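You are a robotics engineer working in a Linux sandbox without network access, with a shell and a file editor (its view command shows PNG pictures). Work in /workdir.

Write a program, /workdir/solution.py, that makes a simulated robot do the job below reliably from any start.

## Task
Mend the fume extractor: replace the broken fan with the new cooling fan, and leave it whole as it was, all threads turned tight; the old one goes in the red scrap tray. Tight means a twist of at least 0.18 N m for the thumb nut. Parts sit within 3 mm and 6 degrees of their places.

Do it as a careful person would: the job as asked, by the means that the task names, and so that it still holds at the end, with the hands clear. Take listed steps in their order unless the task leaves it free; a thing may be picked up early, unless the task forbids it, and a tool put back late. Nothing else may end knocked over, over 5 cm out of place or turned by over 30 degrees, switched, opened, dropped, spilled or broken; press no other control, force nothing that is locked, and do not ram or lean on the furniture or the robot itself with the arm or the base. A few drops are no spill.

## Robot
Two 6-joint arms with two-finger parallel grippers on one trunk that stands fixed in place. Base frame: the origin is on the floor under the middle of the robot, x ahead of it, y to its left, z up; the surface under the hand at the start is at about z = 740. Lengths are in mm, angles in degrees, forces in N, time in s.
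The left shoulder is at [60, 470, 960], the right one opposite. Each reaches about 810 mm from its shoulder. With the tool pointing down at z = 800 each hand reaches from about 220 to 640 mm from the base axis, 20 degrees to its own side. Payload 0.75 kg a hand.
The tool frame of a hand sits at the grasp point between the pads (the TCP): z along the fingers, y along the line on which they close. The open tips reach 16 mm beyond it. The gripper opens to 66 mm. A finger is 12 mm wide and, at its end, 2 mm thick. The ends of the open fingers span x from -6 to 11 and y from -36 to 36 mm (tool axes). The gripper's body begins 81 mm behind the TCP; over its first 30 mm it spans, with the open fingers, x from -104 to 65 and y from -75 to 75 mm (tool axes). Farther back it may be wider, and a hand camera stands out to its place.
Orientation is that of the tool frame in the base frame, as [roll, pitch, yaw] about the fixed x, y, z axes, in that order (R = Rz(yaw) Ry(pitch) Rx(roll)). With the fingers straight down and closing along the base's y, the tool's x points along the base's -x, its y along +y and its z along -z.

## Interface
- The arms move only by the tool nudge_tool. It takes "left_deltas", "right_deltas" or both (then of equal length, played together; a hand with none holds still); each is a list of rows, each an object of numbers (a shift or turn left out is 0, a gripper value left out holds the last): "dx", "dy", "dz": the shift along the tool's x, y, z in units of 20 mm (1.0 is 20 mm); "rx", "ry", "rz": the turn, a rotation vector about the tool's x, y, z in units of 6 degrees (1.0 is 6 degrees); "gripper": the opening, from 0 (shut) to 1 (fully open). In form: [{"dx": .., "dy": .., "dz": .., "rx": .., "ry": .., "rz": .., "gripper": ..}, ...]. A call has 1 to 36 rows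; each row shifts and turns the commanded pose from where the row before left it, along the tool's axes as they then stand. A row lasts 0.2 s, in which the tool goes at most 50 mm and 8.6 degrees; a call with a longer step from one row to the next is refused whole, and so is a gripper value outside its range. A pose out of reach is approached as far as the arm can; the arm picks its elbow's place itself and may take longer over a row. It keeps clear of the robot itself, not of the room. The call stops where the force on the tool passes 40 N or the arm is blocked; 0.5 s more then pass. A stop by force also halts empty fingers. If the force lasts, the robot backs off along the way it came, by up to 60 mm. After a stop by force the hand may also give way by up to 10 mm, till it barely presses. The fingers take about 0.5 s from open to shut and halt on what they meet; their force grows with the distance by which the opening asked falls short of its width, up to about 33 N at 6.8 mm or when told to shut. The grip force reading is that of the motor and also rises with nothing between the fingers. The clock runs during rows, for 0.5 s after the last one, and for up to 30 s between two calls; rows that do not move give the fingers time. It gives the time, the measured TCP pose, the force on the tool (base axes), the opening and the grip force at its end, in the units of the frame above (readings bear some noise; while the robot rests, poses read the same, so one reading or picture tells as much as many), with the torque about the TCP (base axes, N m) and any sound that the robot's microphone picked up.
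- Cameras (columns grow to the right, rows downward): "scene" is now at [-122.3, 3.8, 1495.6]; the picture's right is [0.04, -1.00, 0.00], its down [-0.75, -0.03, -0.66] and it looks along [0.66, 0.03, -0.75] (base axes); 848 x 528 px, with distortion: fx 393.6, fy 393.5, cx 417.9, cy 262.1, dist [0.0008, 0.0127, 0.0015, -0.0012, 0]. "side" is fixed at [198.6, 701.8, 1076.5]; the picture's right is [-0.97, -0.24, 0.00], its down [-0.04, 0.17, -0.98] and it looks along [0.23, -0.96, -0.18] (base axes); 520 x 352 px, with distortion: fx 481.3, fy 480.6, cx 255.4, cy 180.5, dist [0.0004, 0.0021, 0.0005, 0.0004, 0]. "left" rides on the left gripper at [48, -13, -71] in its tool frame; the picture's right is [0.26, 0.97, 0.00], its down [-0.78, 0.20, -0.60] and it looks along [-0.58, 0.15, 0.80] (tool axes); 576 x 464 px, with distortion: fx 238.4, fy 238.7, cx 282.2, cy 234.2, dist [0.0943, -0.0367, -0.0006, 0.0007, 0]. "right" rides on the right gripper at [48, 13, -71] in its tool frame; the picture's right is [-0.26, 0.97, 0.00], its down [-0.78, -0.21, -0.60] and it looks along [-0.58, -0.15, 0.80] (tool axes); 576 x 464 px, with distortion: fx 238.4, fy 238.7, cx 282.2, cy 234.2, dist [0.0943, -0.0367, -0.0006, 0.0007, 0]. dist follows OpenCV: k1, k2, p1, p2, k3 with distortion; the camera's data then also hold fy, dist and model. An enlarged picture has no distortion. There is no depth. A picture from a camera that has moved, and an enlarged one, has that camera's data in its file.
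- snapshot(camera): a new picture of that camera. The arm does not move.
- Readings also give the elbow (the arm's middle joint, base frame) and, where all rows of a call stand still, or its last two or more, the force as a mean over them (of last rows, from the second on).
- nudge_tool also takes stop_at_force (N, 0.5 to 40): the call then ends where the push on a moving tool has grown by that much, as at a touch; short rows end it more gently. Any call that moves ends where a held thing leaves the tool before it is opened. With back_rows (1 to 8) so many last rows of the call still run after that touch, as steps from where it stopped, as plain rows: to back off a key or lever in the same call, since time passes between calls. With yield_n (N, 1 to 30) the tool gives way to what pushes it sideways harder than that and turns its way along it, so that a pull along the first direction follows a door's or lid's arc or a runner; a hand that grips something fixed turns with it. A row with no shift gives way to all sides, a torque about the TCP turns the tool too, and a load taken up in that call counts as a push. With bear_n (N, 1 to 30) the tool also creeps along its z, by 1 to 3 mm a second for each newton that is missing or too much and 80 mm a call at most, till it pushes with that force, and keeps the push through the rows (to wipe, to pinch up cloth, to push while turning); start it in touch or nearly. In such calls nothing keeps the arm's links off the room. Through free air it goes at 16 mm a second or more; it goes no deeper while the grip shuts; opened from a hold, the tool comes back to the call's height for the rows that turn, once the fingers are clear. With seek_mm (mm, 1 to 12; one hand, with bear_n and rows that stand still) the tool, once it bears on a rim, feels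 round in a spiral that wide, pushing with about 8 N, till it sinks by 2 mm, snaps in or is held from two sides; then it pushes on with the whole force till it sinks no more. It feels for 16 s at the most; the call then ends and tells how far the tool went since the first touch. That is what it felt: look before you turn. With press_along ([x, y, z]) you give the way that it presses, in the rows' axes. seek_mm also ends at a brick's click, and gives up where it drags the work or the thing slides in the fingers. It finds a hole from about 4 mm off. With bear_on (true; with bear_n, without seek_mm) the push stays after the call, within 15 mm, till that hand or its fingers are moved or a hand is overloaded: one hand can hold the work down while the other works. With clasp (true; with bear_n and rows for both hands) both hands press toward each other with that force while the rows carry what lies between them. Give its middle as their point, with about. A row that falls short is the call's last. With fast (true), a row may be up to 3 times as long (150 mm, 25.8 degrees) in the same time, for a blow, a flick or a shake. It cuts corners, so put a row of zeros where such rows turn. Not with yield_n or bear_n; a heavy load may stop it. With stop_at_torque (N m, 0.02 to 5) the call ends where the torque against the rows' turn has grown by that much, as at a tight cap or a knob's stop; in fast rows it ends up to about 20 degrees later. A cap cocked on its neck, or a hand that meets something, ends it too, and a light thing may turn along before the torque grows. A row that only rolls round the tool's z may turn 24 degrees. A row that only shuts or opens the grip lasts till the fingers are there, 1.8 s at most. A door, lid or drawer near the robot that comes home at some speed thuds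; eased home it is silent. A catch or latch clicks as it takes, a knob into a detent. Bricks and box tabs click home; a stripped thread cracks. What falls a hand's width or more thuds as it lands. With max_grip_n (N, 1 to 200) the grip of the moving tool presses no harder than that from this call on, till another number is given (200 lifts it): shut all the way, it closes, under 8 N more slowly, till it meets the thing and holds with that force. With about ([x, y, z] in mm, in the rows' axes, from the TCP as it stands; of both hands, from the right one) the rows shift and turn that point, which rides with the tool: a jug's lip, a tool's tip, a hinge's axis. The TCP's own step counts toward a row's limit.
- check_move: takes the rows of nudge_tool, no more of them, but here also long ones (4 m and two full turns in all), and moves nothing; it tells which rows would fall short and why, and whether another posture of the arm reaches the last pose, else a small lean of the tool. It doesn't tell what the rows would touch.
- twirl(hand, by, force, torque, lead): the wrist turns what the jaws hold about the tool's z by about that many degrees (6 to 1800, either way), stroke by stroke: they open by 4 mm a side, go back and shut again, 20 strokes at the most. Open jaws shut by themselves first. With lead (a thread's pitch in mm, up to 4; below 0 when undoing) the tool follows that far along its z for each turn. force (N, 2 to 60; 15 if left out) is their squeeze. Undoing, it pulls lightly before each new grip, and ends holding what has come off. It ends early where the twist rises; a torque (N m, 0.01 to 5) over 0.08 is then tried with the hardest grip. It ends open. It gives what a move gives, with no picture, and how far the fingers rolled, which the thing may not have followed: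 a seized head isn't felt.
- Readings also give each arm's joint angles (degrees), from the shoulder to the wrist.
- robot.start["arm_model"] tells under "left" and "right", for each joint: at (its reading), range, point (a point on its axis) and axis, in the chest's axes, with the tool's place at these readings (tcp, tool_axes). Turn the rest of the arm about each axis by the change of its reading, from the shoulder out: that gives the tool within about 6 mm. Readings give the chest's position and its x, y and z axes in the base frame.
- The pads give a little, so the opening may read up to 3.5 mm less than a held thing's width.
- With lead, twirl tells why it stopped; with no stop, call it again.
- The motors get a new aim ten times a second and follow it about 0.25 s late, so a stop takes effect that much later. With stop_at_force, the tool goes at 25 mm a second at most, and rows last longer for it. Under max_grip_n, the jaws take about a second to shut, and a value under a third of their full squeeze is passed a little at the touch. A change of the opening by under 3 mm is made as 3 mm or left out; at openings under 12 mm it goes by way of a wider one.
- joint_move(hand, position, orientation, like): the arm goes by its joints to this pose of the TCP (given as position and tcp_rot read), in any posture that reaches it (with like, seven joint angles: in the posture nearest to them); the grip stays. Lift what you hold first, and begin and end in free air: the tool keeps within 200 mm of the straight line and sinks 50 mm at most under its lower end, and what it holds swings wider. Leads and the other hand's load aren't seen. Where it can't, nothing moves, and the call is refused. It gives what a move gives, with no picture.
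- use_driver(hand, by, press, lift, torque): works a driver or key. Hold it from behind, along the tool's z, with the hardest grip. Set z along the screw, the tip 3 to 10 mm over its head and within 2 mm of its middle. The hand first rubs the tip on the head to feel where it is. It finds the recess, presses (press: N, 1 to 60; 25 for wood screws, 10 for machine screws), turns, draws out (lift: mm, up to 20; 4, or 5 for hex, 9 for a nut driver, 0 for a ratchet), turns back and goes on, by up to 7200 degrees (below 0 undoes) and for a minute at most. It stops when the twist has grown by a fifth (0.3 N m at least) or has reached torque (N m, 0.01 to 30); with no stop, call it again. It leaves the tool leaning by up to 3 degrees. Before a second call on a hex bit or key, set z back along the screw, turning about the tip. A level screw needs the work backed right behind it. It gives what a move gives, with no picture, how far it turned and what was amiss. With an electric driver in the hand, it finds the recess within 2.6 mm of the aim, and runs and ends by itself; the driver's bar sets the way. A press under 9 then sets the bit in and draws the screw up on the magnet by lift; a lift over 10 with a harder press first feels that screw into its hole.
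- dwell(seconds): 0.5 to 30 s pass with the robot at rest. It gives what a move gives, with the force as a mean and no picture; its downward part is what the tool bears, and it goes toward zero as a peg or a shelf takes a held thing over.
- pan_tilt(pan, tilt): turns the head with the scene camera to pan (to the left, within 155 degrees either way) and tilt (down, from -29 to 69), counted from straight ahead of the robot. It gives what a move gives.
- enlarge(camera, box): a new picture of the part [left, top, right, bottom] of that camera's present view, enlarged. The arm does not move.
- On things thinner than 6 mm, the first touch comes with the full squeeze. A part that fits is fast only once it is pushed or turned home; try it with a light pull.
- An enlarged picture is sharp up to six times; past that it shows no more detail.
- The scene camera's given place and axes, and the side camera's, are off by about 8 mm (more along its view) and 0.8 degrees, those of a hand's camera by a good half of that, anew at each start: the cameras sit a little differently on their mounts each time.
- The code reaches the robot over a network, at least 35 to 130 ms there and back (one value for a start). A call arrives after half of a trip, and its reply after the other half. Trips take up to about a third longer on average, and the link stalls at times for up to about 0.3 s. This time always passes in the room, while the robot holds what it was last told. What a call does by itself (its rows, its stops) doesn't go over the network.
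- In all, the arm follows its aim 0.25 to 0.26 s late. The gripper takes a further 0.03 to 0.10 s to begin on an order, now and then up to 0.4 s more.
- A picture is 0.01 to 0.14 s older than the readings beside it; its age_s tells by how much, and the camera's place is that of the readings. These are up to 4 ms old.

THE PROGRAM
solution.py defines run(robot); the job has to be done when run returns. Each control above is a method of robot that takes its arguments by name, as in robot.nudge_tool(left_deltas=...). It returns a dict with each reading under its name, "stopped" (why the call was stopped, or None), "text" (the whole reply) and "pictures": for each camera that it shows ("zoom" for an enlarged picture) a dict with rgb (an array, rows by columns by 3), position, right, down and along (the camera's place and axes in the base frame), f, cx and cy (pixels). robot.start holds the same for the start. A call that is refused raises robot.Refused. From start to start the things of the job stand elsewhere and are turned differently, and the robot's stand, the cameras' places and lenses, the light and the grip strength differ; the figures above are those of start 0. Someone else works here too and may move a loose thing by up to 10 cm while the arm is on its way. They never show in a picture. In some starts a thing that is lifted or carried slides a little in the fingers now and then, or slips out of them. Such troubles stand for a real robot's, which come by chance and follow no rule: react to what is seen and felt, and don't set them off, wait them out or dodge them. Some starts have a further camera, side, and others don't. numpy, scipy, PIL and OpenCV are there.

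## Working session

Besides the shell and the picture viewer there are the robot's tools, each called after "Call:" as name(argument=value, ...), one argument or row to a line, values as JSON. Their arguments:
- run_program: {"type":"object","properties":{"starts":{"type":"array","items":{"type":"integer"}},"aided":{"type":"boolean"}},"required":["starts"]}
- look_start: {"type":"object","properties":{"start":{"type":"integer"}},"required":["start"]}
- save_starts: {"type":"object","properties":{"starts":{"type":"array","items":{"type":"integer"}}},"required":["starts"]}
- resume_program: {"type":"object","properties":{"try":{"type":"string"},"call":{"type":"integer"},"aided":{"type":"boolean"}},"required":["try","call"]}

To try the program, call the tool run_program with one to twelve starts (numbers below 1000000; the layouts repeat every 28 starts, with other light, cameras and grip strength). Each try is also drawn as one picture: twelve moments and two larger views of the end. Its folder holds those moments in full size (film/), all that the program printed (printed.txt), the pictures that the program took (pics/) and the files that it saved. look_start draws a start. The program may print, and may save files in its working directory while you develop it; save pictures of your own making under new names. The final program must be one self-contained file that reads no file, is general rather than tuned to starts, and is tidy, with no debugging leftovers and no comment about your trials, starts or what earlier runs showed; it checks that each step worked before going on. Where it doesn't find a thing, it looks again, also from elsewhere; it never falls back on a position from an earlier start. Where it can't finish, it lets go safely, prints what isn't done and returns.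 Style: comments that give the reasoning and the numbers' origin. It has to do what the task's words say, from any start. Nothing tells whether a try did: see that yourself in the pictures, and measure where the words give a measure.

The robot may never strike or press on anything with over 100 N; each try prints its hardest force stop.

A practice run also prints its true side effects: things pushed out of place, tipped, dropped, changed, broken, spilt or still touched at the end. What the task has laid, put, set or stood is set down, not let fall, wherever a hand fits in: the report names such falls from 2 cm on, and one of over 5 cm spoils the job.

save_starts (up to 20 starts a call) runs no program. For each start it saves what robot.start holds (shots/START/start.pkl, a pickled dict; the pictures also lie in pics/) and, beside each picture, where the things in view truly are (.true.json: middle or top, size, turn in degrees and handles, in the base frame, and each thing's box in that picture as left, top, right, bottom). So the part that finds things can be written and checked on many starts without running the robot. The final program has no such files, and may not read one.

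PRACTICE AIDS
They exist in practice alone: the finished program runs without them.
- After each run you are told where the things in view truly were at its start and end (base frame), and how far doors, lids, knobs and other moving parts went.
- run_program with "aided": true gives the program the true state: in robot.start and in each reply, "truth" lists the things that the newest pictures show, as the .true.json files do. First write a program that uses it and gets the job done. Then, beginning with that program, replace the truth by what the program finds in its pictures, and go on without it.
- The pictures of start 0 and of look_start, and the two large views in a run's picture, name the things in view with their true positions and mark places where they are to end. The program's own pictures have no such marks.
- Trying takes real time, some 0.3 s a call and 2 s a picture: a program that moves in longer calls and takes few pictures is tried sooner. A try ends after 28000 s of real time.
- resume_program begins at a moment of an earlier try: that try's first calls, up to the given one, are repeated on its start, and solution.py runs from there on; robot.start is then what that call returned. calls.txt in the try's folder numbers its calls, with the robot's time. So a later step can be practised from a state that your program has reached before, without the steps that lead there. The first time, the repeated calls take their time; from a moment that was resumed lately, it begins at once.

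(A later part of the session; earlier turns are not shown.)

```bash
cd /workdir/dev; cat p6_*.py
```

```text
# ----------------------------------------------------------------------------------------------
# What stands where
# ----------------------------------------------------------------------------------------------

# Colours as bounds on three logarithms, each against the grey board in the same picture:
# brightness, red over green, and green over blue.
BLUES = ((-9, -9, -9), (0.3, -0.06, -0.1))
REDS = ((-9, 0.5, -0.3), (9, 9, 0.3))
ORANGES = ((-9, 0.35, 0.25), (9, 9, 9))
YELLOWS = ((-9, 0.0, 0.28), (9, 0.35, 9))
BLACKS = ((-9, -0.12, -0.1), (-0.4, 0.12, 0.1))
GREYS = ((-0.8, -0.15, -0.15), (0.2, 0.15, 0.15))  # the bare board, shadows included
GOOD_FIT = 0.55  # the share of edges that match is over 0.7 for a true fit, and under 0.45 by chance


class Thing:
    """A rigid thing. It lies loose, sits on another one, or is held: `local` is its pose on its host."""

    def __init__(self, name, shape, colour, period, plain=None, tumbled=None, level=DECK_Z):
        self.name, self.own, self.plain, self.tumbled, self.colour = name, shape, plain or shape, tumbled, colour
        self.seat = shift(z=level)  # where the cover, or a layer of it, belongs on the extractor
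        self.period = period  # it looks the same when turned by so many degrees (0: by any)
        self.half, self.height = shape.tops[:, :2].max(0), shape.tops[:, 2].max()
        self.host, self.local, self.parts = None, None, []
        self.doubt = np.zeros(6)  # how far (three mm, three degrees) it may be from there
        self.missed = 0  # how many times in a row it wasn't seen there
        self.fallen = False  # since it slipped out of a hand, it may lie anyhow and on anything
        self.tip = 0  # about how it then lies: face up, on its side (90) or face down (180)
        self.sought = 0  # how many times it was gone after since

    def pose(self):
        return self.local if self.host is None else self.host.pose() @ self.local

    def put(self, host, local):
        if isinstance(self.host, Thing):
            self.host.parts.remove(self)
        if isinstance(host, Thing):
            host.parts.append(self)
        self.host, self.local = host, local

    def root(self):
        return self.host.root() if isinstance(self.host, Thing) else self

    def shape(self, plain=False, without=None):
        """With all that sits on it. The plain one has no repeating edges that a rough fit could mix up."""
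        shape = self.fallen and self.tumbled or (self.plain if plain else self.own)
        for part in self.parts:
            if part is not without:
                shape = shape.joined(part.shape(plain), part.local)
        return shape

    def middle(self):
        return apply(self.pose(), self.height / 2 * UP)

    def top(self):
        """The height of its highest point."""
        tops = self.shape().tops
        return apply(self.pose(), np.vstack([tops, tops * [1, 1, 0]]))[:, 2].max()

    def tipped(self, angle):
        """Its pose on level ground when tipped by so much about y, with its middle over the origin."""
        middle = np.abs(turn("y", angle)[2, [0, 2]]) @ [self.half[0], self.height / 2]
        return shift(z=middle) @ turn("y", angle) @ shift(z=-self.height / 2)

    def turns(self, pose):
        """All the poses that look like this one."""
        return np.array([pose @ turn("z", a) for a in range(0, 360, self.period or 30)])


def find_board(view):
    """The board is the 640 x 300 mm patch that isn't green, with green mat around it."""
    cell = 6.0
    x, y = np.meshgrid(np.arange(100, 1000, cell), np.arange(-700, 700, cell))
    points = np.stack([x, y, np.full(x.shape, BOARD_Z)], -1)
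    green = np.clip(view.tones(points) @ [-5, 10, -5] - 1, 0, 1) * view.inside(view.project(points))
    u, v = np.meshgrid(*[np.arange(-66, 67) * cell] * 2)
    found = []
    for yaw in range(-180, 0, 3):
        out = (np.abs(apply(turn("z", -yaw), np.stack([u, v, 0 * u], -1))[..., :2]) - BOARD_HALF).max(-1)
        band, edge, inner = (out > 3) & (out < 21), (out < -3) & (out > -21), out < -3
        pattern = band / band.sum() - edge / edge.sum() - inner / inner.sum()
        scores = cv2.filter2D(green, -1, pattern, borderType=cv2.BORDER_CONSTANT)
        found.append((scores.max(), yaw, points.reshape(-1, 3)[np.argmax(scores)].tolist()))
    _, yaw, middle = max(found)
    return fit_shape(view, BOARD, upright(middle, yaw), [25, 25, 15, 1.5, 1.5, 4], (20, 10, 5, 3))


class Bench:
    """The robot's hands and cameras, and what they have shown of the things."""

    def __init__(self, robot):
        self.link = Link(robot)
        self.left, self.right = self.hands = Hand(self.link, "left"), Hand(self.link, "right")
        self.base = Thing("extractor", BASE, BLUES, 180)
        self.stack = Thing("cover", STACK, BLUES, 180, PLAIN_STACK)
        self.layers = [Thing("grille", make_grille(), BLUES, 180, make_grille(False), level=DECK_Z + 37),
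                       Thing("filter", make_filter(), BLACKS, 180, level=DECK_Z + 24),
                       Thing("shroud", make_shroud(), ORANGES, 180)]  # these count only while the cover is apart
        self.nuts = {side: Thing("thumb nut", NUT, YELLOWS, 0, tumbled=TUMBLED_NUT) for side in SIDES}
        self.new_fan = Thing("new fan", WHITE_FAN, BLACKS, 90, tumbled=TUMBLED_FAN)
        self.old_fan = Thing("broken fan", ANY_FAN, BLACKS, 90, tumbled=TUMBLED_FAN)
        self.kept_fan = Thing("sound fan", WHITE_FAN, BLACKS, 90)
        self.tray = Thing("scrap tray", TRAY, REDS, 180)
        self.things = [self.base, self.tray, self.stack, self.new_fan, self.old_fan, self.kept_fan,
                       *self.nuts.values(), *self.layers]
        self.stack.put(self.base, self.stack.seat)
        for side, nut in self.nuts.items():
            nut.put(self.base, nut_seat(side))
        self.board = None  # its pose
        self.overview = None  # the scene camera's whole picture, with its corrected pose
        self.clutter = np.zeros((0, 3))  # points where something lies that isn't known yet

    def roots(self, without=()):
        """The things whose place is known and that don't sit on another one."""
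        return [t for t in self.things if t.local is not None and t.root() is t and t not in without]

    def load(self, hand):
        return next((thing for thing in self.things if thing.host is hand), None)

    def cover(self):
        """Its pieces from the top down. With all layers back on the studs it is one piece again."""
        if all(layer.root() is self.base for layer in self.layers):
            for layer in self.layers:
                layer.put(None, None)
            self.stack.put(self.base, self.stack.seat)
        if self.stack.local is not None:
            return [self.stack]
        return self.layers[1:] if self.layers[0].host is self.layers[1] else self.layers

    def is_another(self, thing, pose):
        """Whether a nut or fan seen here would be one of its like whose place is known."""
        middle = apply(pose, thing.height / 2 * UP)
        return any(norm(t.middle() - middle) < 0.9 * thing.height for t in self.things
                   if t is not thing and t.period == thing.period != 180 and t.local is not None)

    def other(self, hand):
        return self.right if hand is self.left else self.left

    def inset(self, points):
        """How far inside the board's outline the points lie."""
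        return (BOARD_HALF - np.abs(apply(inv(self.board), points)[..., :2])).min(-1)

    def board_points(self, margin, cell):
        x, y = np.meshgrid(*(np.arange(-half - margin, half + margin + 1, cell) for half in BOARD_HALF))
        return apply(self.board, np.stack([x, y, 0 * x], -1))

    def masked(self, view, own_hiders, *subjects):
        """Let the view know of all that may hide the subjects."""
        view.hiders = own_hiders + [(t.shape().grown(2), inv(view.pose) @ t.pose()) for t in self.roots(subjects)]
        return view

    def lay(self, thing, pose, doubt):
        """Note where a loose thing lies. It lies flat on the board, unless it hangs over the edge."""
        flat = self.inset(pose[:3, 3]) > min(30, thing.half.min() + 5) and not thing.fallen
        thing.put(None, levelled(pose, BOARD_Z) if flat else pose)
        thing.doubt = np.array([doubt, doubt, 0, 0, 0, doubt] if flat else [doubt, doubt, 3, 6, 6, doubt], float)

    # -- the scene camera

    def level_scene(self):
        """The board is level and of known height, which corrects the scene camera's given pose."""
        for pan, tilt in ((0, 48), (-15, 55), (15, 40)):
            self.link.call("pan_tilt", pan=pan, tilt=tilt)
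            self.overview = self.link.picture("scene")
            fit = find_board(self.overview)
            if fit.share > GOOD_FIT:
                self.board = fit.pose
                fit = fit_shape(self.scene_view(self.board_points(30, 20)), BOARD, fit.pose, [25, 25, 15, 1.5, 1.5, 4], (5, 3, 2))
                self.board = levelled(fit.pose, BOARD_Z)
                self.overview.pose = self.board @ inv(fit.pose) @ self.overview.pose
                return
        raise Trouble("the parts board was not found")

    def scene_view(self, points):
        """An enlarged picture that holds these points."""
        view = self.link.picture("scene", self.overview.box(points, 4))
        view.pose = self.overview.pose
        return view

    def against_board(self, view, points):
        """Brightness, red over green and green over blue at the points, against the board's grey."""
        spots = self.board_points(-15, 15).reshape(-1, 3)
        spots = spots[view.shows(spots)]
        grey = np.median(view.tones(spots), 0) if len(spots) else np.zeros(3)
        return (view.tones(points) - grey) @ np.transpose([LIGHT, (1, -1, 0), (0, 1, -1)])

    def coloured(self, view, points, bounds):
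        colours = self.against_board(view, points)
        return np.all((colours > bounds[0]) & (colours < bounds[1]), -1)

    def is_white(self, view, pose):
        """A sound fan's hub is white, lighter than the board; the burnt-out one's is brown."""
        return np.median(self.against_board(view, apply(pose, [(5 * x, 5 * y, 18.25) for x, y in SQUARE]))[:, 0]) > -0.15

    def patches(self, view, thing):
        """The middles of up to six patches of the thing's colour on and around the board, the likeliest first."""
        cell = 4.0
        points = self.board_points(100, cell) + 0.7 * thing.shape().tops[:, 2].max() * UP
        mask = self.coloured(view, points, thing.colour) & view.shows(points.reshape(-1, 3)).reshape(points.shape[:2])
        # The heat is high at a patch of the thing's size with little of that colour around it.
        steps = np.arange(-2.4, 2.4, cell / thing.half.max())
        radius = np.hypot(*np.meshgrid(steps, steps))
        disc, ring = radius < 1.2, np.abs(radius - 2) < 0.3
        heat = cv2.filter2D(mask.astype(np.float32), -1, disc / disc.sum() - 1.5 * ring / ring.sum())
        middles = []
        while len(middles) < 6 and heat.max() > 0.05:
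            middles.append(points.reshape(-1, 3)[np.argmax(heat)])
            heat[np.linalg.norm(points - middles[-1], axis=-1) < 1.5 * thing.half.max()] = 0
        return middles

    def search(self, view, thing):
        """The best fit of the thing, lying face up, at the patches of its colour."""
        plain, full, fits = thing.shape(True), thing.shape(), [Fit(None)]
        for middle in self.patches(view, thing):
            if max(fit.share for fit in fits) > 0.8:
                break
            if thing.local is not None and norm(middle - thing.middle()) > 120 + thing.half.max():  # it may be moved by 100 mm
                continue
            tries = [slide_shape(view, plain, upright((*middle[:2], BOARD_Z), yaw), 0.4 * thing.half.max() + 5)
                     for yaw in range(0, thing.period or 1, 10)]
            for guess, _ in sorted(tries, key=lambda found: -found[1])[:3]:
                guess = self.dropped(view, guess)
                fit = sight(view, plain, full, guess, 10, self.freedom(thing, guess), tries=2)
                lies = tilt_of(fit.pose) < 22 and abs(fit.pose[2, 3] - BOARD_Z + 3) < 9 and not self.is_another(thing, fit.pose)
                if lies and (thing.period != 90 or self.is_white(view, fit.pose) == (thing.own is WHITE_FAN)):
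                    fits.append(fit)
        return max(fits, key=lambda fit: fit.share)

    def dropped(self, view, pose):
        """The level pose on the board that lies on the same line of sight."""
        middle = view.on_level(view.project(pose[:3, 3]), BOARD_Z)[0]
        return upright(middle, yaw_of(pose))

    def freedom(self, thing, pose):
        """How far a fit may move a thing that lies about here."""
        flat = self.inset(pose[:3, 3]) > 35
        return [15, 15, *((2, 1, 1) if flat else (5, 8, 8)), 10 if thing.period else 0]

    def loose(self):
        return [t for t in self.things if t.host is None and not t.fallen
                and (t.local is not None or t in (self.base, self.tray, self.new_fan))]

    def survey(self, view, things):
        """Find these loose things anew; gives those that this view doesn't show."""
        own_hiders, missing = list(view.hiders), []
        for thing in things:
            fit = Fit(None) if thing.local is None else sight(
                self.masked(view, own_hiders, thing), thing.shape(True), thing.shape(), thing.local, 12,
                self.freedom(thing, thing.local))
            if fit.share > GOOD_FIT:
                self.lay(thing, fit.pose, 1.5)
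            else:
                missing.append(thing)
        for thing in list(missing):
            fit = self.search(self.masked(view, own_hiders, *missing), thing)
            if fit.share > GOOD_FIT:
                turns = thing.turns(fit.pose)
                same = 0 if thing.local is None else np.argmin([angle_of(inv(thing.local) @ T) for T in turns])
                self.lay(thing, turns[same], 1.5)
                missing.remove(thing)
        return missing

    # -- the hands' cameras

    def find_load(self, view, hand, load):
        """What is held may have slid between the pads, or swung about the line on which they close."""
        swings = [shift(*PAD) @ turn("y", angle) @ shift(*-PAD) @ load.local for angle in (12, -12, 24, -24, 36, -36)]
        slides = [load.local @ shift(z=-down) for down in np.arange(8, load.shape().tops[:, 2].max() - 4, 8)]
        fit = Fit(None)
        for k, guess in enumerate([load.local] + slides + swings):
            if fit.share < 0.65:
                found = sight(view, load.shape(True), load.shape(), hand.pose() @ guess, 6, [3, 3, 3, 4, 4, 4 if load.period else 0])
                fit = found if found.share > fit.share + 0.1 * bool(k) else fit
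        load.missed = 0 if fit.share > GOOD_FIT else load.missed + 1
        if load.missed:
            raise Trouble(f"the {load.name} doesn't sit in the hand as it did")
        load.local = inv(hand.pose()) @ fit.pose
        if load is self.stack:
            self.check_layers(hand)

    def check_layers(self, hand):
        """Where the cover has slid down in the fingers, they have kept only the layers that their tips are beside."""
        base = self.stack.local @ inv(self.stack.seat)  # the frame of the layers' seats, in the hand
        tips = apply(inv(base), TIP * UP)[2]
        kept = [layer for layer in self.layers if layer.seat[2, 3] + layer.height > tips + 1]
        if kept != self.layers:
            self.drop(self.stack)
            host, local = hand, base
            for layer in kept[::-1]:
                layer.put(host, local @ layer.seat)
                layer.fallen, host, local = False, layer, inv(layer.seat)
            raise Trouble("the cover has come apart in the hand")

    def look(self, hand, thing=None, without=None, within=18.0, least=GOOD_FIT):
        """Take a picture, and learn from it how the hand holds its load and how it stands to the thing."""
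        view, load = hand.view(), self.load(hand)
        fingers = view.hiders
        if load is not None:
            self.find_load(view, hand, load)
        if thing is not None and thing is not load:
            expected = thing.pose()
            spread = [10, 10, 10, 6, 6, 6 if thing.period else 0] if thing.period or thing.fallen else [10, 10, 5, 1, 1, 0]
            fit = sight(self.masked(view, fingers, thing), thing.shape(True), thing.shape(False, without), expected, within + 10, spread)
            off = twist(inv(expected) @ fit.pose)
            if fit.share < least or norm(off[:3]) > within or abs(np.degrees(off[5])) > 12:
                thing.missed += 1
                raise Trouble(f"the {thing.name} is not where it was")
            thing.missed = 0
            self.lay(thing, hand.fix(view, expected, thing.doubt, fit), 0.4)
        return view

    def measure(self, view, part, spread, reach=5):
        """Fit one part of the extractor by itself, and note how it sits there."""
        rest = part.host.shape(without=part)
        hiders = view.hiders
        view.hiders = hiders + [(rest.grown(-0.5), inv(view.pose) @ part.host.pose())]
        fit = sight(view, part.shape(True), part.shape(), part.pose(), reach, spread)
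        view.hiders = hiders
        part.missed = 0 if fit.share > GOOD_FIT else part.missed + 1
        if part.missed:
            raise Trouble(f"the {part.name} is not where it should be")
        part.local = inv(part.host.pose()) @ fit.pose

    # -- what has fallen

    def fallen(self):
        """The layers come first, since they may cover other things, and last what was sought in vain."""
        return sorted((thing for thing in self.things if thing.fallen), key=lambda thing: (thing.sought, thing not in self.layers))

    def drop(self, thing):
        """Note that the thing may now lie anyhow, somewhere about here. The cover's layers are apart then."""
        pose, pieces = thing.pose(), self.layers if thing is self.stack else [thing, *thing.parts]
        thing.put(None, None)
        for piece in pieces:
            # Sunk into the board till it is seen, it only keeps other things from being laid there.
            piece.put(None, levelled(pose, BOARD_Z - piece.height - 5))
            piece.fallen, piece.tip, piece.missed, piece.sought = True, 0, 0, 0

    def see_clutter(self, view):
        points = self.board_points(-15, 8).reshape(-1, 3) + 12 * UP
        self.clutter = points[self.masked(view, []).shows(points) & ~self.coloured(view, points, GREYS)]

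    def unlike(self, view, thing):
        """Let the view pass over the known things of the same colour."""
        view.hiders = view.hiders + [(t.own.grown(3), inv(view.pose) @ t.pose()) for t in self.things
                                     if t.colour is thing.colour and t.local is not None and not t.fallen]
        return view

    def recognise(self, view, thing, point):
        """The pose of a fallen thing near the line of sight through this point, or None."""
        plain, full, size = thing.shape(True), thing.shape(), thing.half.max()
        # Coarser steps do for smaller things. A fan's frame, the filter and the grille are alike on both faces.
        step, most = {0: (30, 180), 90: (15, 90), 180: (7.5, 90)}[thing.period]
        ways = [turn("ZYZ", [yaw, tip, spin]) @ shift(z=-thing.height / 2)
                for tip in np.arange(0, most + 1, min(2 * step, 30))
                for yaw in np.arange(0, 360 if tip % 180 else thing.period or 1, step)
                for spin in {0, thing.period / 2 if tip % 180 else 0}]
        tries = [slide_shape(view, plain, shift(*view.on_level(view.project(point), BOARD_Z + z)[0]) @ way, size + 5)
                 for z in (12, 40, 68, 96, 120) for way in ways]
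        best, pose = 0.65, None
        for guess, _ in sorted(tries, key=lambda found: -found[1])[:24]:
            fit = sight(view, plain, full, guess, 10, [15, 15, 15, 15, 15, 15 if thing.period else 0], tries=2)
            # With so much freedom a few edges always fit, so those out of sight count as missing here.
            eye = apply(inv(fit.pose), view.pose[:3, 3])
            share = fit.count / max(np.sum(~full.hides(eye, full.edges_from(eye)[:, :3], -0.35)), 50)
            height = apply(fit.pose, thing.height / 2 * UP)[2] - BOARD_Z
            if share > best and -12 < height < 150 and not self.is_another(thing, fit.pose):
                best, pose = share, fit.pose
        return None if pose is None else self.facing(view, thing, pose)

    def facing(self, view, thing, pose):
        """The pose with the right face on top; None if the view is too nearly edge on to tell."""
        slant = unit(view.pose[:3, 3] - apply(pose, thing.height / 2 * UP)) @ pose[:3, 2]
        if thing.period == 0 and abs(slant) > 0.7 and self.shows_boss(view, pose, NUT_H * (slant > 0)) == (slant > 0):
            pose = sight(view, thing.tumbled, thing.tumbled, pose @ turned_over(NUT_H), 5, [8, 8, 15, 20, 20, 0]).pose
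        if thing is self.new_fan:
            pose = pose if slant > 0 else pose @ turned_over(FAN_H)
            hub, corners = (np.median(view.tones(apply(pose, [(a * x, b * y, z) for x, y in SQUARE])) @ LIGHT)
                            for a, b, z in ((4, 4, 19), (22.5, 14, FAN_H)))
            pose = pose if hub > corners + 0.4 else pose @ turned_over(FAN_H)  # from below, the hub is as dark as the frame
        return pose if abs(slant) > 0.18 else None

    def shows_boss(self, view, pose, z):
        """Along a nut's axis both faces have one outline, but a dark ring round the boss dips by 0.15 or more."""
        angles, radii = np.meshgrid(np.radians(np.arange(0, 360, 15)), np.arange(4.8, 10, 0.25))
        light = view.tones(apply(pose, np.stack([radii * np.cos(angles), radii * np.sin(angles), 0 * radii + z], -1))) @ LIGHT
        beside = np.minimum(np.maximum.accumulate(light), np.maximum.accumulate(light[::-1])[::-1])
        return np.median((beside - light).max(0)) > 0.07

    def spot(self, hand, thing, place):
        """Look for a fallen thing with the hand's camera, first near this place; tells whether it was found."""
        with contextlib.suppress(Trouble):  # the extractor corrects the arm's readings, if it is in sight
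            self.look(hand, self.base, least=0.75)
        patches = sorted(self.patches(self.unlike(hand.view(), thing), thing), key=lambda patch: norm(patch - place))
        for point in patches[:2] + [place]:
            corners = point + (thing.half.max() + 35) * np.array(list(itertools.product(SIDES, repeat=3)))
            pose = self.recognise(hand.close_view(corners), thing, point)
            if pose is not None:
                self.note_fallen(thing, pose)
                return True
        return False

    def note_fallen(self, thing, pose):
        """Of the poses that look alike, note the one that `Thing.tipped` would give."""
        thing.tip = 90 * round(np.degrees(np.arccos(np.clip(pose[2, 2], -1, 1))) / 90)
        downhill = np.degrees(np.arctan2(-pose[2, 1], -pose[2, 0]))
        self.lay(thing, pose @ turn("z", downhill - wrap(downhill, thing.period or 1)), 3)
```

```bash
cd /workdir/dev; cat p7_*.py; cat h.py
```

```text
# ----------------------------------------------------------------------------------------------
# Choosing hands, grips and places
# ----------------------------------------------------------------------------------------------

TRAVEL_Z = 900.0  # the nuts' tops are at 849, and a held part hangs up to 25 mm under the TCP
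NUT_GRIP = shift(z=21) @ DOWN  # on the nut's axis, the fingertips 5 mm above what it stands on
SLACK = 13.0  # nearer to its full stretch than this, the arm is hard to steer


def grip_at(lean, x=0.0, z=13.0):
    """The tool's pose on a flat-sided thing. A lean about the closing line adds 3 mm of reach a degree."""
    return shift(x, 0, z) @ DOWN @ turn("y", lean) @ shift(*-PAD)


LEANS = (0, 8, -8, 16, -16, 23, -23, 30, -30, 36, -36, 40, -40)  # at 40 the gripper's body is 12 mm above the board
# The whole extractor is held by its shroud, anywhere along it.
SLIDE_GRIPS = [turn("z", side) @ grip_at(lean, x, DECK_Z + 13)
               for lean in (0, 12, -12, 24, -24) for x in (0, -25, 25, -50, 50) for side in (0, 180)]


def strain(tool):
    """What a lean counts against a grip, on the scale of the planner's other scores."""
    return (tilt_of(tool) / 16) ** 2


def raised(tools):
    tools = np.array(tools)
    tools[..., 2, 3] = np.maximum(tools[..., 2, 3], TRAVEL_Z)
    return tools


class Stop:
    """A place where a thing is to be taken or left: the poses that will do, and what it sits on there."""

    def __init__(self, poses, host=None, costs=0.0, room=15.0):
        self.poses, self.host, self.costs, self.room = np.array(poses), host, costs, room


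class Planner:
    def __init__(self, bench):
        self.bench = bench

    def opening(self, thing):
        """The fingers' gap around a thing: 5 mm or more a side, as far as the gripper opens."""
        return {0: 38.0, 90: 62.0, 180: 66.0}[thing.period]

    def grips(self, thing, most=36):
        """From all its like sides, those that lean by so many degrees at most. On a low thing the fingers go deeper."""
        height = thing.half[0] if thing.tip == 90 else 13 if thing.height > NUT_H else 10
        return [inv(thing.tipped(thing.tip)) @ turn("z", side) @ grip_at(lean, z=height) for lean in LEANS if abs(lean) <= most
                for side in range(0, 360, 180 if thing.tip == 90 else thing.period or 30)]

    def obstacles(self, *without):
        return np.vstack([np.zeros((0, 3))] + [apply(t.pose(), t.shape().tops) for t in self.bench.roots(without)])

    def ease(self, hand, tools):
        """0 for poses of the tool that the hand comes down on with ease, less for others, minus infinity if it can't."""
        slack = np.minimum(hand.slack(tools), hand.slack(raised(tools)))
        bend, roll = hand.posture(tools)
        able = (slack > SLACK) & (np.abs(roll) < 160) & (bend > 30) & (bend < 105)  # a straight wrist would whirl
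        able &= tools[..., 2, 2] < -np.cos(np.radians(max(LEANS) + 3))
        cramped = np.maximum(300 - tools[..., 0, 3], 0) / 40  # near the trunk
        return np.where(able, -(np.maximum(40 - slack, 0) / 22) ** 2 - (roll / 220) ** 2 - cramped ** 2, -np.inf)

    def rate(self, hand, thing, grip, stop):
        """How well each pose of the stop suits this grip: by reach, and by room for fingers and gripper."""
        tools = stop.poses @ grip
        scores = self.ease(hand, tools) - stop.costs
        if stop.host is self.bench.base and thing.period:  # there, only the sides along the extractor are free
            scores[np.abs(tools[:, :3, 1] @ stop.host.pose()[:3, 1]) < 0.9] = -np.inf
        able = np.isfinite(scores)
        if able.any():
            others = self.obstacles(thing, stop.host)
            room = make_jaws(self.opening(thing)).clearance(tools[able], others)
            if stop.host is not None:
                others = np.vstack([others, apply(stop.host.pose(), stop.host.shape().tops)])
            above = np.minimum(GRIPPER.clearance(tools[able], others), GRIPPER.clearance(grip[None], thing.shape().tops))
            crowding = np.maximum(1 - room / stop.room, 0) ** 2 + np.maximum(1 - above / 15, 0) ** 2
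            scores[able] -= np.where((room > 1) & (above > 4), 4 * crowding, np.inf)
        return scores

    def choose(self, thing, grips, *stops, hands=None):
        """The best hand and grip for all these stops, with the thing's pose at each; None if there is none."""
        best, choice = -np.inf, None
        if any(len(stop.poses) == 0 for stop in stops):
            return None
        for hand in hands or self.bench.hands:
            for grip in grips:
                total, poses = -strain(stops[0].poses[0] @ grip), []
                for stop in stops:
                    if total > best:
                        scores = self.rate(hand, thing, grip, stop)
                        total += scores.max()
                        poses.append(stop.poses[np.argmax(scores)])
                if total > best:
                    best, choice = total, (hand, grip, poses)
        return choice

    def fetch(self, thing, grips, stop):
        """The same for taking the thing from where it is now to the stop."""
        return self.choose(thing, grips, Stop([thing.pose()], thing.host), stop)

    def room(self, thing, poses):
        """How far the thing would stay from all others at these poses; 0 where it wouldn't be on the board.

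        Room is short when the cover has come apart, so a layer's ends may then overhang."""
        half = np.minimum(thing.half, 35) if thing in self.bench.layers else thing.half
        corners = np.array([[sx * half[0], sy * half[1], 0, 1] for sx, sy in SQUARE])
        on_board = self.bench.inset((corners @ poses.transpose(0, 2, 1))[..., :3]).min(1) > 8
        column, room = Shape(), np.zeros(len(poses))
        column.block(*thing.half, 3 if thing.period else NUT_R, -20, 120)
        room[on_board] = column.clearance(poses[on_board], np.vstack([self.obstacles(thing), self.bench.clutter]))
        return room

    def free_spots(self, thing, near):
        """The places on the board where the whole thing has room, the nearer to a point the better."""
        middles = self.bench.board_points(-10, 20).reshape(-1, 3)
        turned = [levelled(self.bench.board, 0)[:3, :3] @ turn("z", a)[:3, :3] for a in range(0, 360, 30)]
        poses = np.array([frame(rot, middle) for middle in middles for rot in turned])
        room = self.room(thing, poses)
        costs = np.linalg.norm(poses[:, :2, 3] - near[:2], axis=1) / 100 + 3 * np.maximum(1 - room / 45, 0) ** 2
        return Stop(poses[room > 5] @ thing.tipped(thing.tip), costs=costs[room > 5], room=35)

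    def aside(self, thing):
        """Where a thing may be left for now, face up or nearer to that. One grip turns it by 80 degrees at most.

        It is twice as wide as thick, so it stays on its side if let go within 22 degrees of that, and else drops on a face.
        The board hasn't room for three layers, so they are piled with the one on top that goes back first."""
        upper = [layer for layer in self.bench.layers if thing in self.bench.layers and layer.seat[2, 3] > thing.seat[2, 3]]
        for pile in upper:
            if pile.host is None and not pile.fallen and all(part in upper for part in pile.parts):
                return Stop(thing.turns(levelled(pile.pose(), pile.top())), pile)
        spots = self.free_spots(thing, thing.pose()[:3, 3])
        ends = {0: [0], 90: [20, 35, 50], 180: [100, -100, 105, -105]}[thing.tip]
        return Stop(np.vstack([spots.poses @ inv(thing.tipped(thing.tip)) @ thing.tipped(end) for end in ends]),
                    costs=np.concatenate([spots.costs + abs(end) / 30 for end in ends]), room=spots.room)

    def relay(self, thing, grips, stop):
        """The first leg on the way to a stop that no single grip gets the thing to, by one or two free spots."""
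        middle = (thing.pose()[:3, 3] + stop.poses[np.argmin(stop.costs), :3, 3]) / 2
        for _ in range(2):
            spots = self.free_spots(thing, middle)
            if len(spots.poses) == 0:
                break
            onward = np.full(len(spots.poses), -np.inf)
            for hand in self.bench.hands:
                for grip in grips:
                    score = self.rate(hand, thing, grip, stop).max() - strain(spots.poses[0] @ grip)
                    if np.isfinite(score):
                        onward = np.maximum(onward, score + self.rate(hand, thing, grip, spots))
            stop, grips = Stop(spots.poses, costs=-onward, room=25), self.grips(thing)
            choice = self.fetch(thing, grips, stop)
            if choice is not None:
                return choice
        raise Trouble(f"no hand can bring the {thing.name} to its place")

    def drag_plan(self, thing):
        """Hand, the tool's pose with its shut tips on the thing, and the way to draw them.

        What leans is drawn downhill, a layer that stands on edge is tipped face up, and else it goes away from its neighbours."""
        pose, middle, others = thing.pose(), thing.middle(), self.obstacles(thing)
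        offsets = (middle - others[others[:, 2] > middle[2]])[:, :2]
        way = np.r_[unit(np.sum(offsets / np.sum(offsets ** 2, 1, keepdims=True) ** 2, 0)), 0]
        if thing.period == 180 and tilt_of(pose) > 20:
            way = unit(pose[:3, 2] * [1, 1, 0]) * (1 if tilt_of(pose) < 78 else -1)
        way = way * (45 if thing.period == 180 else 20)
        rise = np.min(np.r_[thing.half, thing.height / 2] / np.maximum(np.abs(pose[2, :3]), 1e-3))
        tools = np.array([upright(middle + rise * UP, yaw) @ DOWN @ turn("y", lean) @ shift(-PAD[0], 0, -TIP)
                          for yaw in range(0, 360, 15) for lean in LEANS])
        room = np.minimum(make_jaws(0).clearance(tools, others), GRIPPER.clearance(tools, others))
        costs = np.where(room > 0, [strain(tool) for tool in tools] - np.minimum(room, 10) / 3, np.inf)
        scores = np.array([self.ease(hand, tools) + self.ease(hand, shift(*way) @ tools) - costs for hand in self.bench.hands])
        if not np.isfinite(scores.max()):
            raise Trouble(f"no hand can get at the {thing.name}")
        k, best = np.unravel_index(np.argmax(scores), scores.shape)
        return self.bench.hands[k], tools[best], way

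    def slide_plan(self, goal):
        """Hand, grip and the poses on the way for sliding the extractor to the goal; None if it can't be done."""
        base = self.bench.base
        way = np.array([between(base.pose(), goal, share) for share in np.linspace(0, 1, 7)])
        room = BASE.clearance(way, self.obstacles(base) * [1, 1, 0] + (BOARD_Z + 20) * UP)
        if room.min() < min(10, room[0] - 1, room[-1] - 1):
            return None
        best, choice = -np.inf, None
        for hand in self.bench.hands:
            for grip in SLIDE_GRIPS:
                total = -strain(grip) - (grip[0, 3] / 60) ** 2
                if total + self.ease(hand, way @ grip).min() > best:
                    total += self.rate(hand, base, grip, Stop(way)).min()
                    if total > best:
                        best, choice = total, (hand, grip)
        return choice

    def working_pose(self):
        """Where the extractor should stand for the repair, as near as may be to where it does.

        A nut needs an upright tool, which only reaches 580 mm; the cover and the fans allow a lean."""
        bench, base = self.bench, self.bench.base
        now = base.pose()
        poses = np.array([now] + [upright((x, y, BOARD_Z), yaw_of(now) + a) for x in range(340, 500, 10)
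                                  for y in range(-100, 121, 10) for a in range(-120, 121, 10)])

        def easiest(seat, grips, left_cost=0.0, right_cost=0.0):
            return np.max([self.ease(hand, poses @ seat @ turn("z", side) @ grip) - strain(grip) - cost
                           for hand, cost in zip(bench.hands, (left_cost, right_cost))
                           for grip in grips for side in (0, 180)], 0)
        # The tray and the new fan crowd the right side: the cover had best go to the left one, and
        # the right hand had best change the fan. A lean the other way would put its camera on a stud.
        scores = easiest(bench.stack.seat, [grip_at(lean) for lean in (0, 8, -8, 16, -16)], right_cost=3)
        for side in SIDES:
            scores += 1.5 * easiest(nut_seat(side), [NUT_GRIP])
            scores += 0.6 * easiest(fan_seat(side), [grip_at(lean) for lean in (0, 8, 16, 23)], left_cost=5)
        corners = np.array([[90 * sx, 42 * sy, 0, 1] for sx, sy in SQUARE])
        overhang = np.maximum(-bench.inset((corners @ poses.transpose(0, 2, 1))[..., :3]).min(1), 0)
        turned = np.abs(wrap(np.degrees(np.arctan2(poses[:, 1, 0], poses[:, 0, 0])) - yaw_of(now)))
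        scores[1:] -= (1.0 + np.linalg.norm(poses[:, :2, 3] - now[:2, 3], axis=1) / 100 + turned / 60 + overhang / 25)[1:]
        scores[bench.inset(poses[:, :3, 3]) < 35] = -np.inf
        ranked = [k for k in np.argsort(-scores) if np.isfinite(scores[k])]
        room = BASE.clearance(poses[ranked], self.obstacles(base) * [1, 1, 0] + (BOARD_Z + 20) * UP)
        scores[ranked] -= np.where(room > 10, np.maximum(1 - room / 40, 0) * 2, np.inf)
        for k in np.argsort(-scores)[:300]:
            if np.isfinite(scores[k]) and (k == 0 or self.slide_plan(poses[k])):
                return poses[k]
        return None


# ---- development harness
import pickle, json, os, traceback, sys
np.set_printoptions(precision=1, suppress=True, linewidth=220)
def tw(T): v=twist(T); v[3:]=np.degrees(v[3:]); return v
CALLS=[0]; TRUTH={}; LOG=open('log.txt','w'); NOW=[0]; NV=[0]
def log(*a): print('[%d %.0f]'%(CALLS[0],NOW[0]),*a,file=LOG,flush=True)
_call=Link.call
def _counted(self,name,**a):
    CALLS[0]+=1
    r=_call(self,name,**a); NOW[0]=self.state['time_s']
    for t in r.get('truth',[]):
        if 'centre' in t and 'yaw' in t and not any(w in t['name'] for w in ('leaflet','cloth')): TRUTH.setdefault(CALLS[0],[]).append((t['name'].split()[-1] if 'broken' not in t['name'] else 'broken',[int(c) for c in t['centre']],t['yaw'],t['tilt']))
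    if name=='nudge_tool':
        h='left' if 'left_deltas' in a else 'right'; rows=a[h+'_deltas']
        extra=[l for l in r['text'].split('\n') if l and not l.startswith(('left','right','chest','head','time','stops so far'))]; extra=[e.replace('; the commanded pose is now the measured one','') for e in extra]
        log(' ',h[0],len(rows),[round(x['gripper']*66) for x in rows if 'gripper' in x] or '',np.array(r[h+'_position']),'F',np.array(r[h+'_wrist_force']),'Tz',r[h+'_torque'][2],'gap',r[h+'_finger_gap'],'q6 %.1f'%r[h+'_joint angles'][-1] if abs(r[h+'_torque'][2])>0.12 else '',extra or '')
        if extra and not any(w in str(extra) for w in ('torque grew','first touch','stopped in row')): print('!',CALLS[0],str(extra)[:80])
    return r
Link.call=_counted
_sight=sight
def sight(view,plain,full,guess,reach,spread,**k):
    f=_sight(view,plain,full,guess,reach,spread,**k); fr=sys._getframe(1)
    t=fr.f_locals.get('part') or (fr.f_locals.get('load') if fr.f_locals.get('load') is not None and reach==6 else fr.f_locals.get('thing'))
    if fr.f_code.co_name=='watch_cover': t=fr.f_locals['piece' if reach==8 else 'base']
    if fr.f_code.co_name=='recognise': RECO.append((f.count,round(f.share,2),int(np.degrees(np.arccos(np.clip(f.pose[2,2],-1,1)))),int(f.pose[2,3]))); return f
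    log('   fit',fr.f_code.co_name,getattr(t,'name',''),'%.2f'%f.share,f.count,tw(inv(guess)@f.pose))
    if f.share<0.7 and fr.f_code.co_name!='search' or KEEP:
        NV[0]+=1
        pickle.dump(dict(pic=dict(rgb=view.rgb,f=view.f[0],fy=view.f[1],cx=view.c[0],cy=view.c[1],dist=view.dist,position=view.pose[:3,3],right=view.pose[:3,0],down=view.pose[:3,1],along=view.pose[:3,2]),hiders=[(s.blocks,p) for s,p in view.hiders],full=full.__dict__,plain=plain.__dict__,guess=guess,pose=f.pose,reach=reach,spread=spread),open('v%04d_%d.pkl'%(CALLS[0],NV[0]),'wb'))
    return f
KEEP=False; RECO=[]
def _wrap(cls,name,after=None):
    f=getattr(cls,name)
    def g(self,*a,**k):
        if after is None: log(name,*[x.name for x in a if hasattr(x,'name')])
        r=f(self,*a,**k)
        if after: after(self,a,r)
        return r
    setattr(cls,name,g)
for n in ('grasp','release','set_down','land','slide','survey','tighten','spin_on','lift','stand_back','retrieve','put_on_studs'): _wrap(Job,n)
_wrap(Hand,'fix',lambda h,a,r:log('   err',h.name,np.degrees(h.error[:6]),h.error[6:]))
_wrap(Hand,'find_fingers',lambda h,a,r:log('   fingers',r,tw(h.mount)))
_wrap(Job,'nut_lift',lambda j,a,r:log('   LIFT %.1f'%r,(inv(nut_seat(a[1]))@j.bench.nuts[a[1]].local)[:2,3]))
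_wrap(Planner,'choose',lambda p,a,r:log('   choose',a[0].name,r and (r[0].name,'lean %.0f'%np.degrees(np.arcsin(-r[1][2,0])),[np.r_[P[:3,3],yaw_of(P)] for P in r[2]])))
_wrap(Planner,'working_pose',lambda p,a,r:log('   working',r is not None and np.r_[r[:2,3],yaw_of(r)]))
_wrap(Hand,'seek')
_wrap(Bench,'find_load',lambda b,a,r:log('   load',tw(inv(DOWN)@a[2].local)[:3]*[-1,1,-1],'tilt %.0f'%tilt_of(a[2].local)))
SEEN={}
def _obs(b,a,r):
    if CALLS[0] in TRUTH:
        new=[t for t in TRUTH[CALLS[0]] if t[0] not in ('board',) and t not in SEEN.get(t[0],[])]
        for n in set(t[0] for t in new): SEEN[n]=[t for t in TRUTH[CALLS[0]] if t[0]==n]
        if new: log('   T',' '.join('%s%s/%g/%g'%(t[0],str(t[1]).replace(' ',''),t[2],t[3]) for t in new))
_wrap(Bench,'look',_obs); _wrap(Job,'watch_cover',lambda j,a,r:(log('   rel',tw(inv(j.bench.base.pose()@a[0].seat)@a[0].pose())),_obs(j,a,r)))
def _reco(b,a,r):
    view,t,pt=a; NV[0]+=1; _obs(b,a,r); log('   RECO',t.name,pt,r is not None and np.r_[apply(r,t.height/2*UP),yaw_of(r),np.degrees(np.arccos(np.clip(r[2,2],-1,1)))],sorted(RECO)[::-1][:9:4]); RECO.clear()
    pickle.dump(dict(pic=dict(rgb=view.rgb,f=view.f[0],fy=view.f[1],cx=view.c[0],cy=view.c[1],dist=view.dist,position=view.pose[:3,3],right=view.pose[:3,0],down=view.pose[:3,1],along=view.pose[:3,2]),hiders=[(s.blocks,p) for s,p in view.hiders],full=t.shape().__dict__,name=t.name,point=pt,pose=shift(*pt) if r is None else r),open('r%04d.pkl'%CALLS[0],'wb'))
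_wrap(Bench,'recognise',_reco)
# saboteur: lets go of a carried thing in mid-move
SAB={}; STEP=[0]; JOB=[None]; _play=Hand.play
def _sab(self,path,opening=None,**o):
    b=JOB[0].bench if JOB[0] else None; t=b and b.load(self); k=STEP[0]
    if SAB.get(k) and t is not None and t is not b.base and not any(np.isscalar(e) for e in path) and sys._getframe(2).f_code.co_name!='comes_off':
        if SAB[k]>len(path): SAB[k]-=len(path)
        else:
            n=SAB.pop(k); log('SABOTAGE',t.name,sys._getframe(2).f_code.co_name); print('[sab %s %d]'%(t.name,CALLS[0]),end=' ')
            if n>2: _play(self,path[:n-2])
            plan=[];aim=self.aim
            for e in path[max(n-2,0):n+2]: plan+=self.rows(aim,e); aim=e
            rows=[r for r,_ in plan]; rows[min(1,len(rows)-1)]['gripper']=min(1,(self.gap()+9)/66); rows+=[{'dx':0.0}]*4+[{'gripper':0.0}]
            self.link.call('nudge_tool',**{self.name+'_deltas':rows[:36]}); self.rebase(); raise Trouble('sabotage')
    return _play(self,path,opening,**o)
Hand.play=_sab
def state(job): return ' '.join('%s%s'%(t.name.split()[0],np.r_[t.pose()[:3,3],yaw_of(t.pose())].round().astype(int)) for t in job.bench.things if t.local is not None)
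def save(job,k):
    b=job.bench; b.link.call('dwell',seconds=0.5); idx=lambda h:None if h is None else ('h',b.hands.index(h)) if isinstance(h,Hand) else ('t',b.things.index(h))
    o=b.overview
    pickle.dump(dict(k=k,calls=CALLS[0],pictures={n:dict(p,rgb=np.asarray(p['rgb'])//255) for n,p in START[0]['pictures'].items() if n in ('left','right')},start={n:v for n,v in START[0].items() if n!='pictures'},hands=[{n:v for n,v in h.__dict__.items() if n not in('link','chain','camera')} for h in b.hands],things=[(idx(t.host),t.local,t.doubt) for t in b.things],board=b.board,overview=o.__dict__,job={n:v for n,v in job.__dict__.items() if n not in('bench','plan')}),open('ck%d.pk'%k,'wb'))
START=[None]
def load_job(robot,path):
    d=pickle.load(open('/workdir/runs/'+path,'rb')); 
    class R: start=dict(d['start'],pictures=d.get('pictures') or pickle.load(open('/workdir/shots/%s/start.pkl'%path.split('/')[0].split('start')[1],'rb'))['pictures'])
    START[0]=R.start; job=Job(R); b=job.bench; b.link.robot=robot; b.link.state=robot.start; CALLS[0]=d['calls']
    for h,v in zip(b.hands,d['hands']): h.__dict__.update(v)
    for t,(i,local,doubt) in zip(b.things,d['things']): t.put(None if i is None else (b.hands if i[0]=='h' else b.things)[i[1]],local); t.doubt=doubt
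    b.board=d['board']; b.overview=View.__new__(View); b.overview.__dict__.update(d['overview']); job.__dict__.update(d['job'])
    return job,d['k']
def run_steps(robot,path=None,last=99):
    if path: job,first=load_job(robot,path)
    else: job,first=Job(robot),0; START[0]=robot.start
    for k,(name,step) in list(enumerate(job.steps()))[first:last]:
        log('STEP',k,name); STEP[0]=k; JOB[0]=job
        def logged():
            try: return step()
            except Exception: log(traceback.format_exc()); print('(%d)'%CALLS[0],end=' '); raise
        rec=Job.recover
        def lrec():
            try: return rec(job)
            except Exception: log(traceback.format_exc()); print('(%d)'%CALLS[0],end=' '); raise
        job.recover=lrec
        try: job.attempt(logged); del job.recover
        except Exception as e:
            print('FAILED',k,name,CALLS[0],repr(e)); log(traceback.format_exc()); print(state(job))
            try: job.give_up()
            except Exception as e: print('give_up crashed',repr(e))
            return job
        save(job,k+1); log('DONE',state(job)); log('CK %d@%d'%(k+1,CALLS[0]))
    print('all done',CALLS[0]); return job
```

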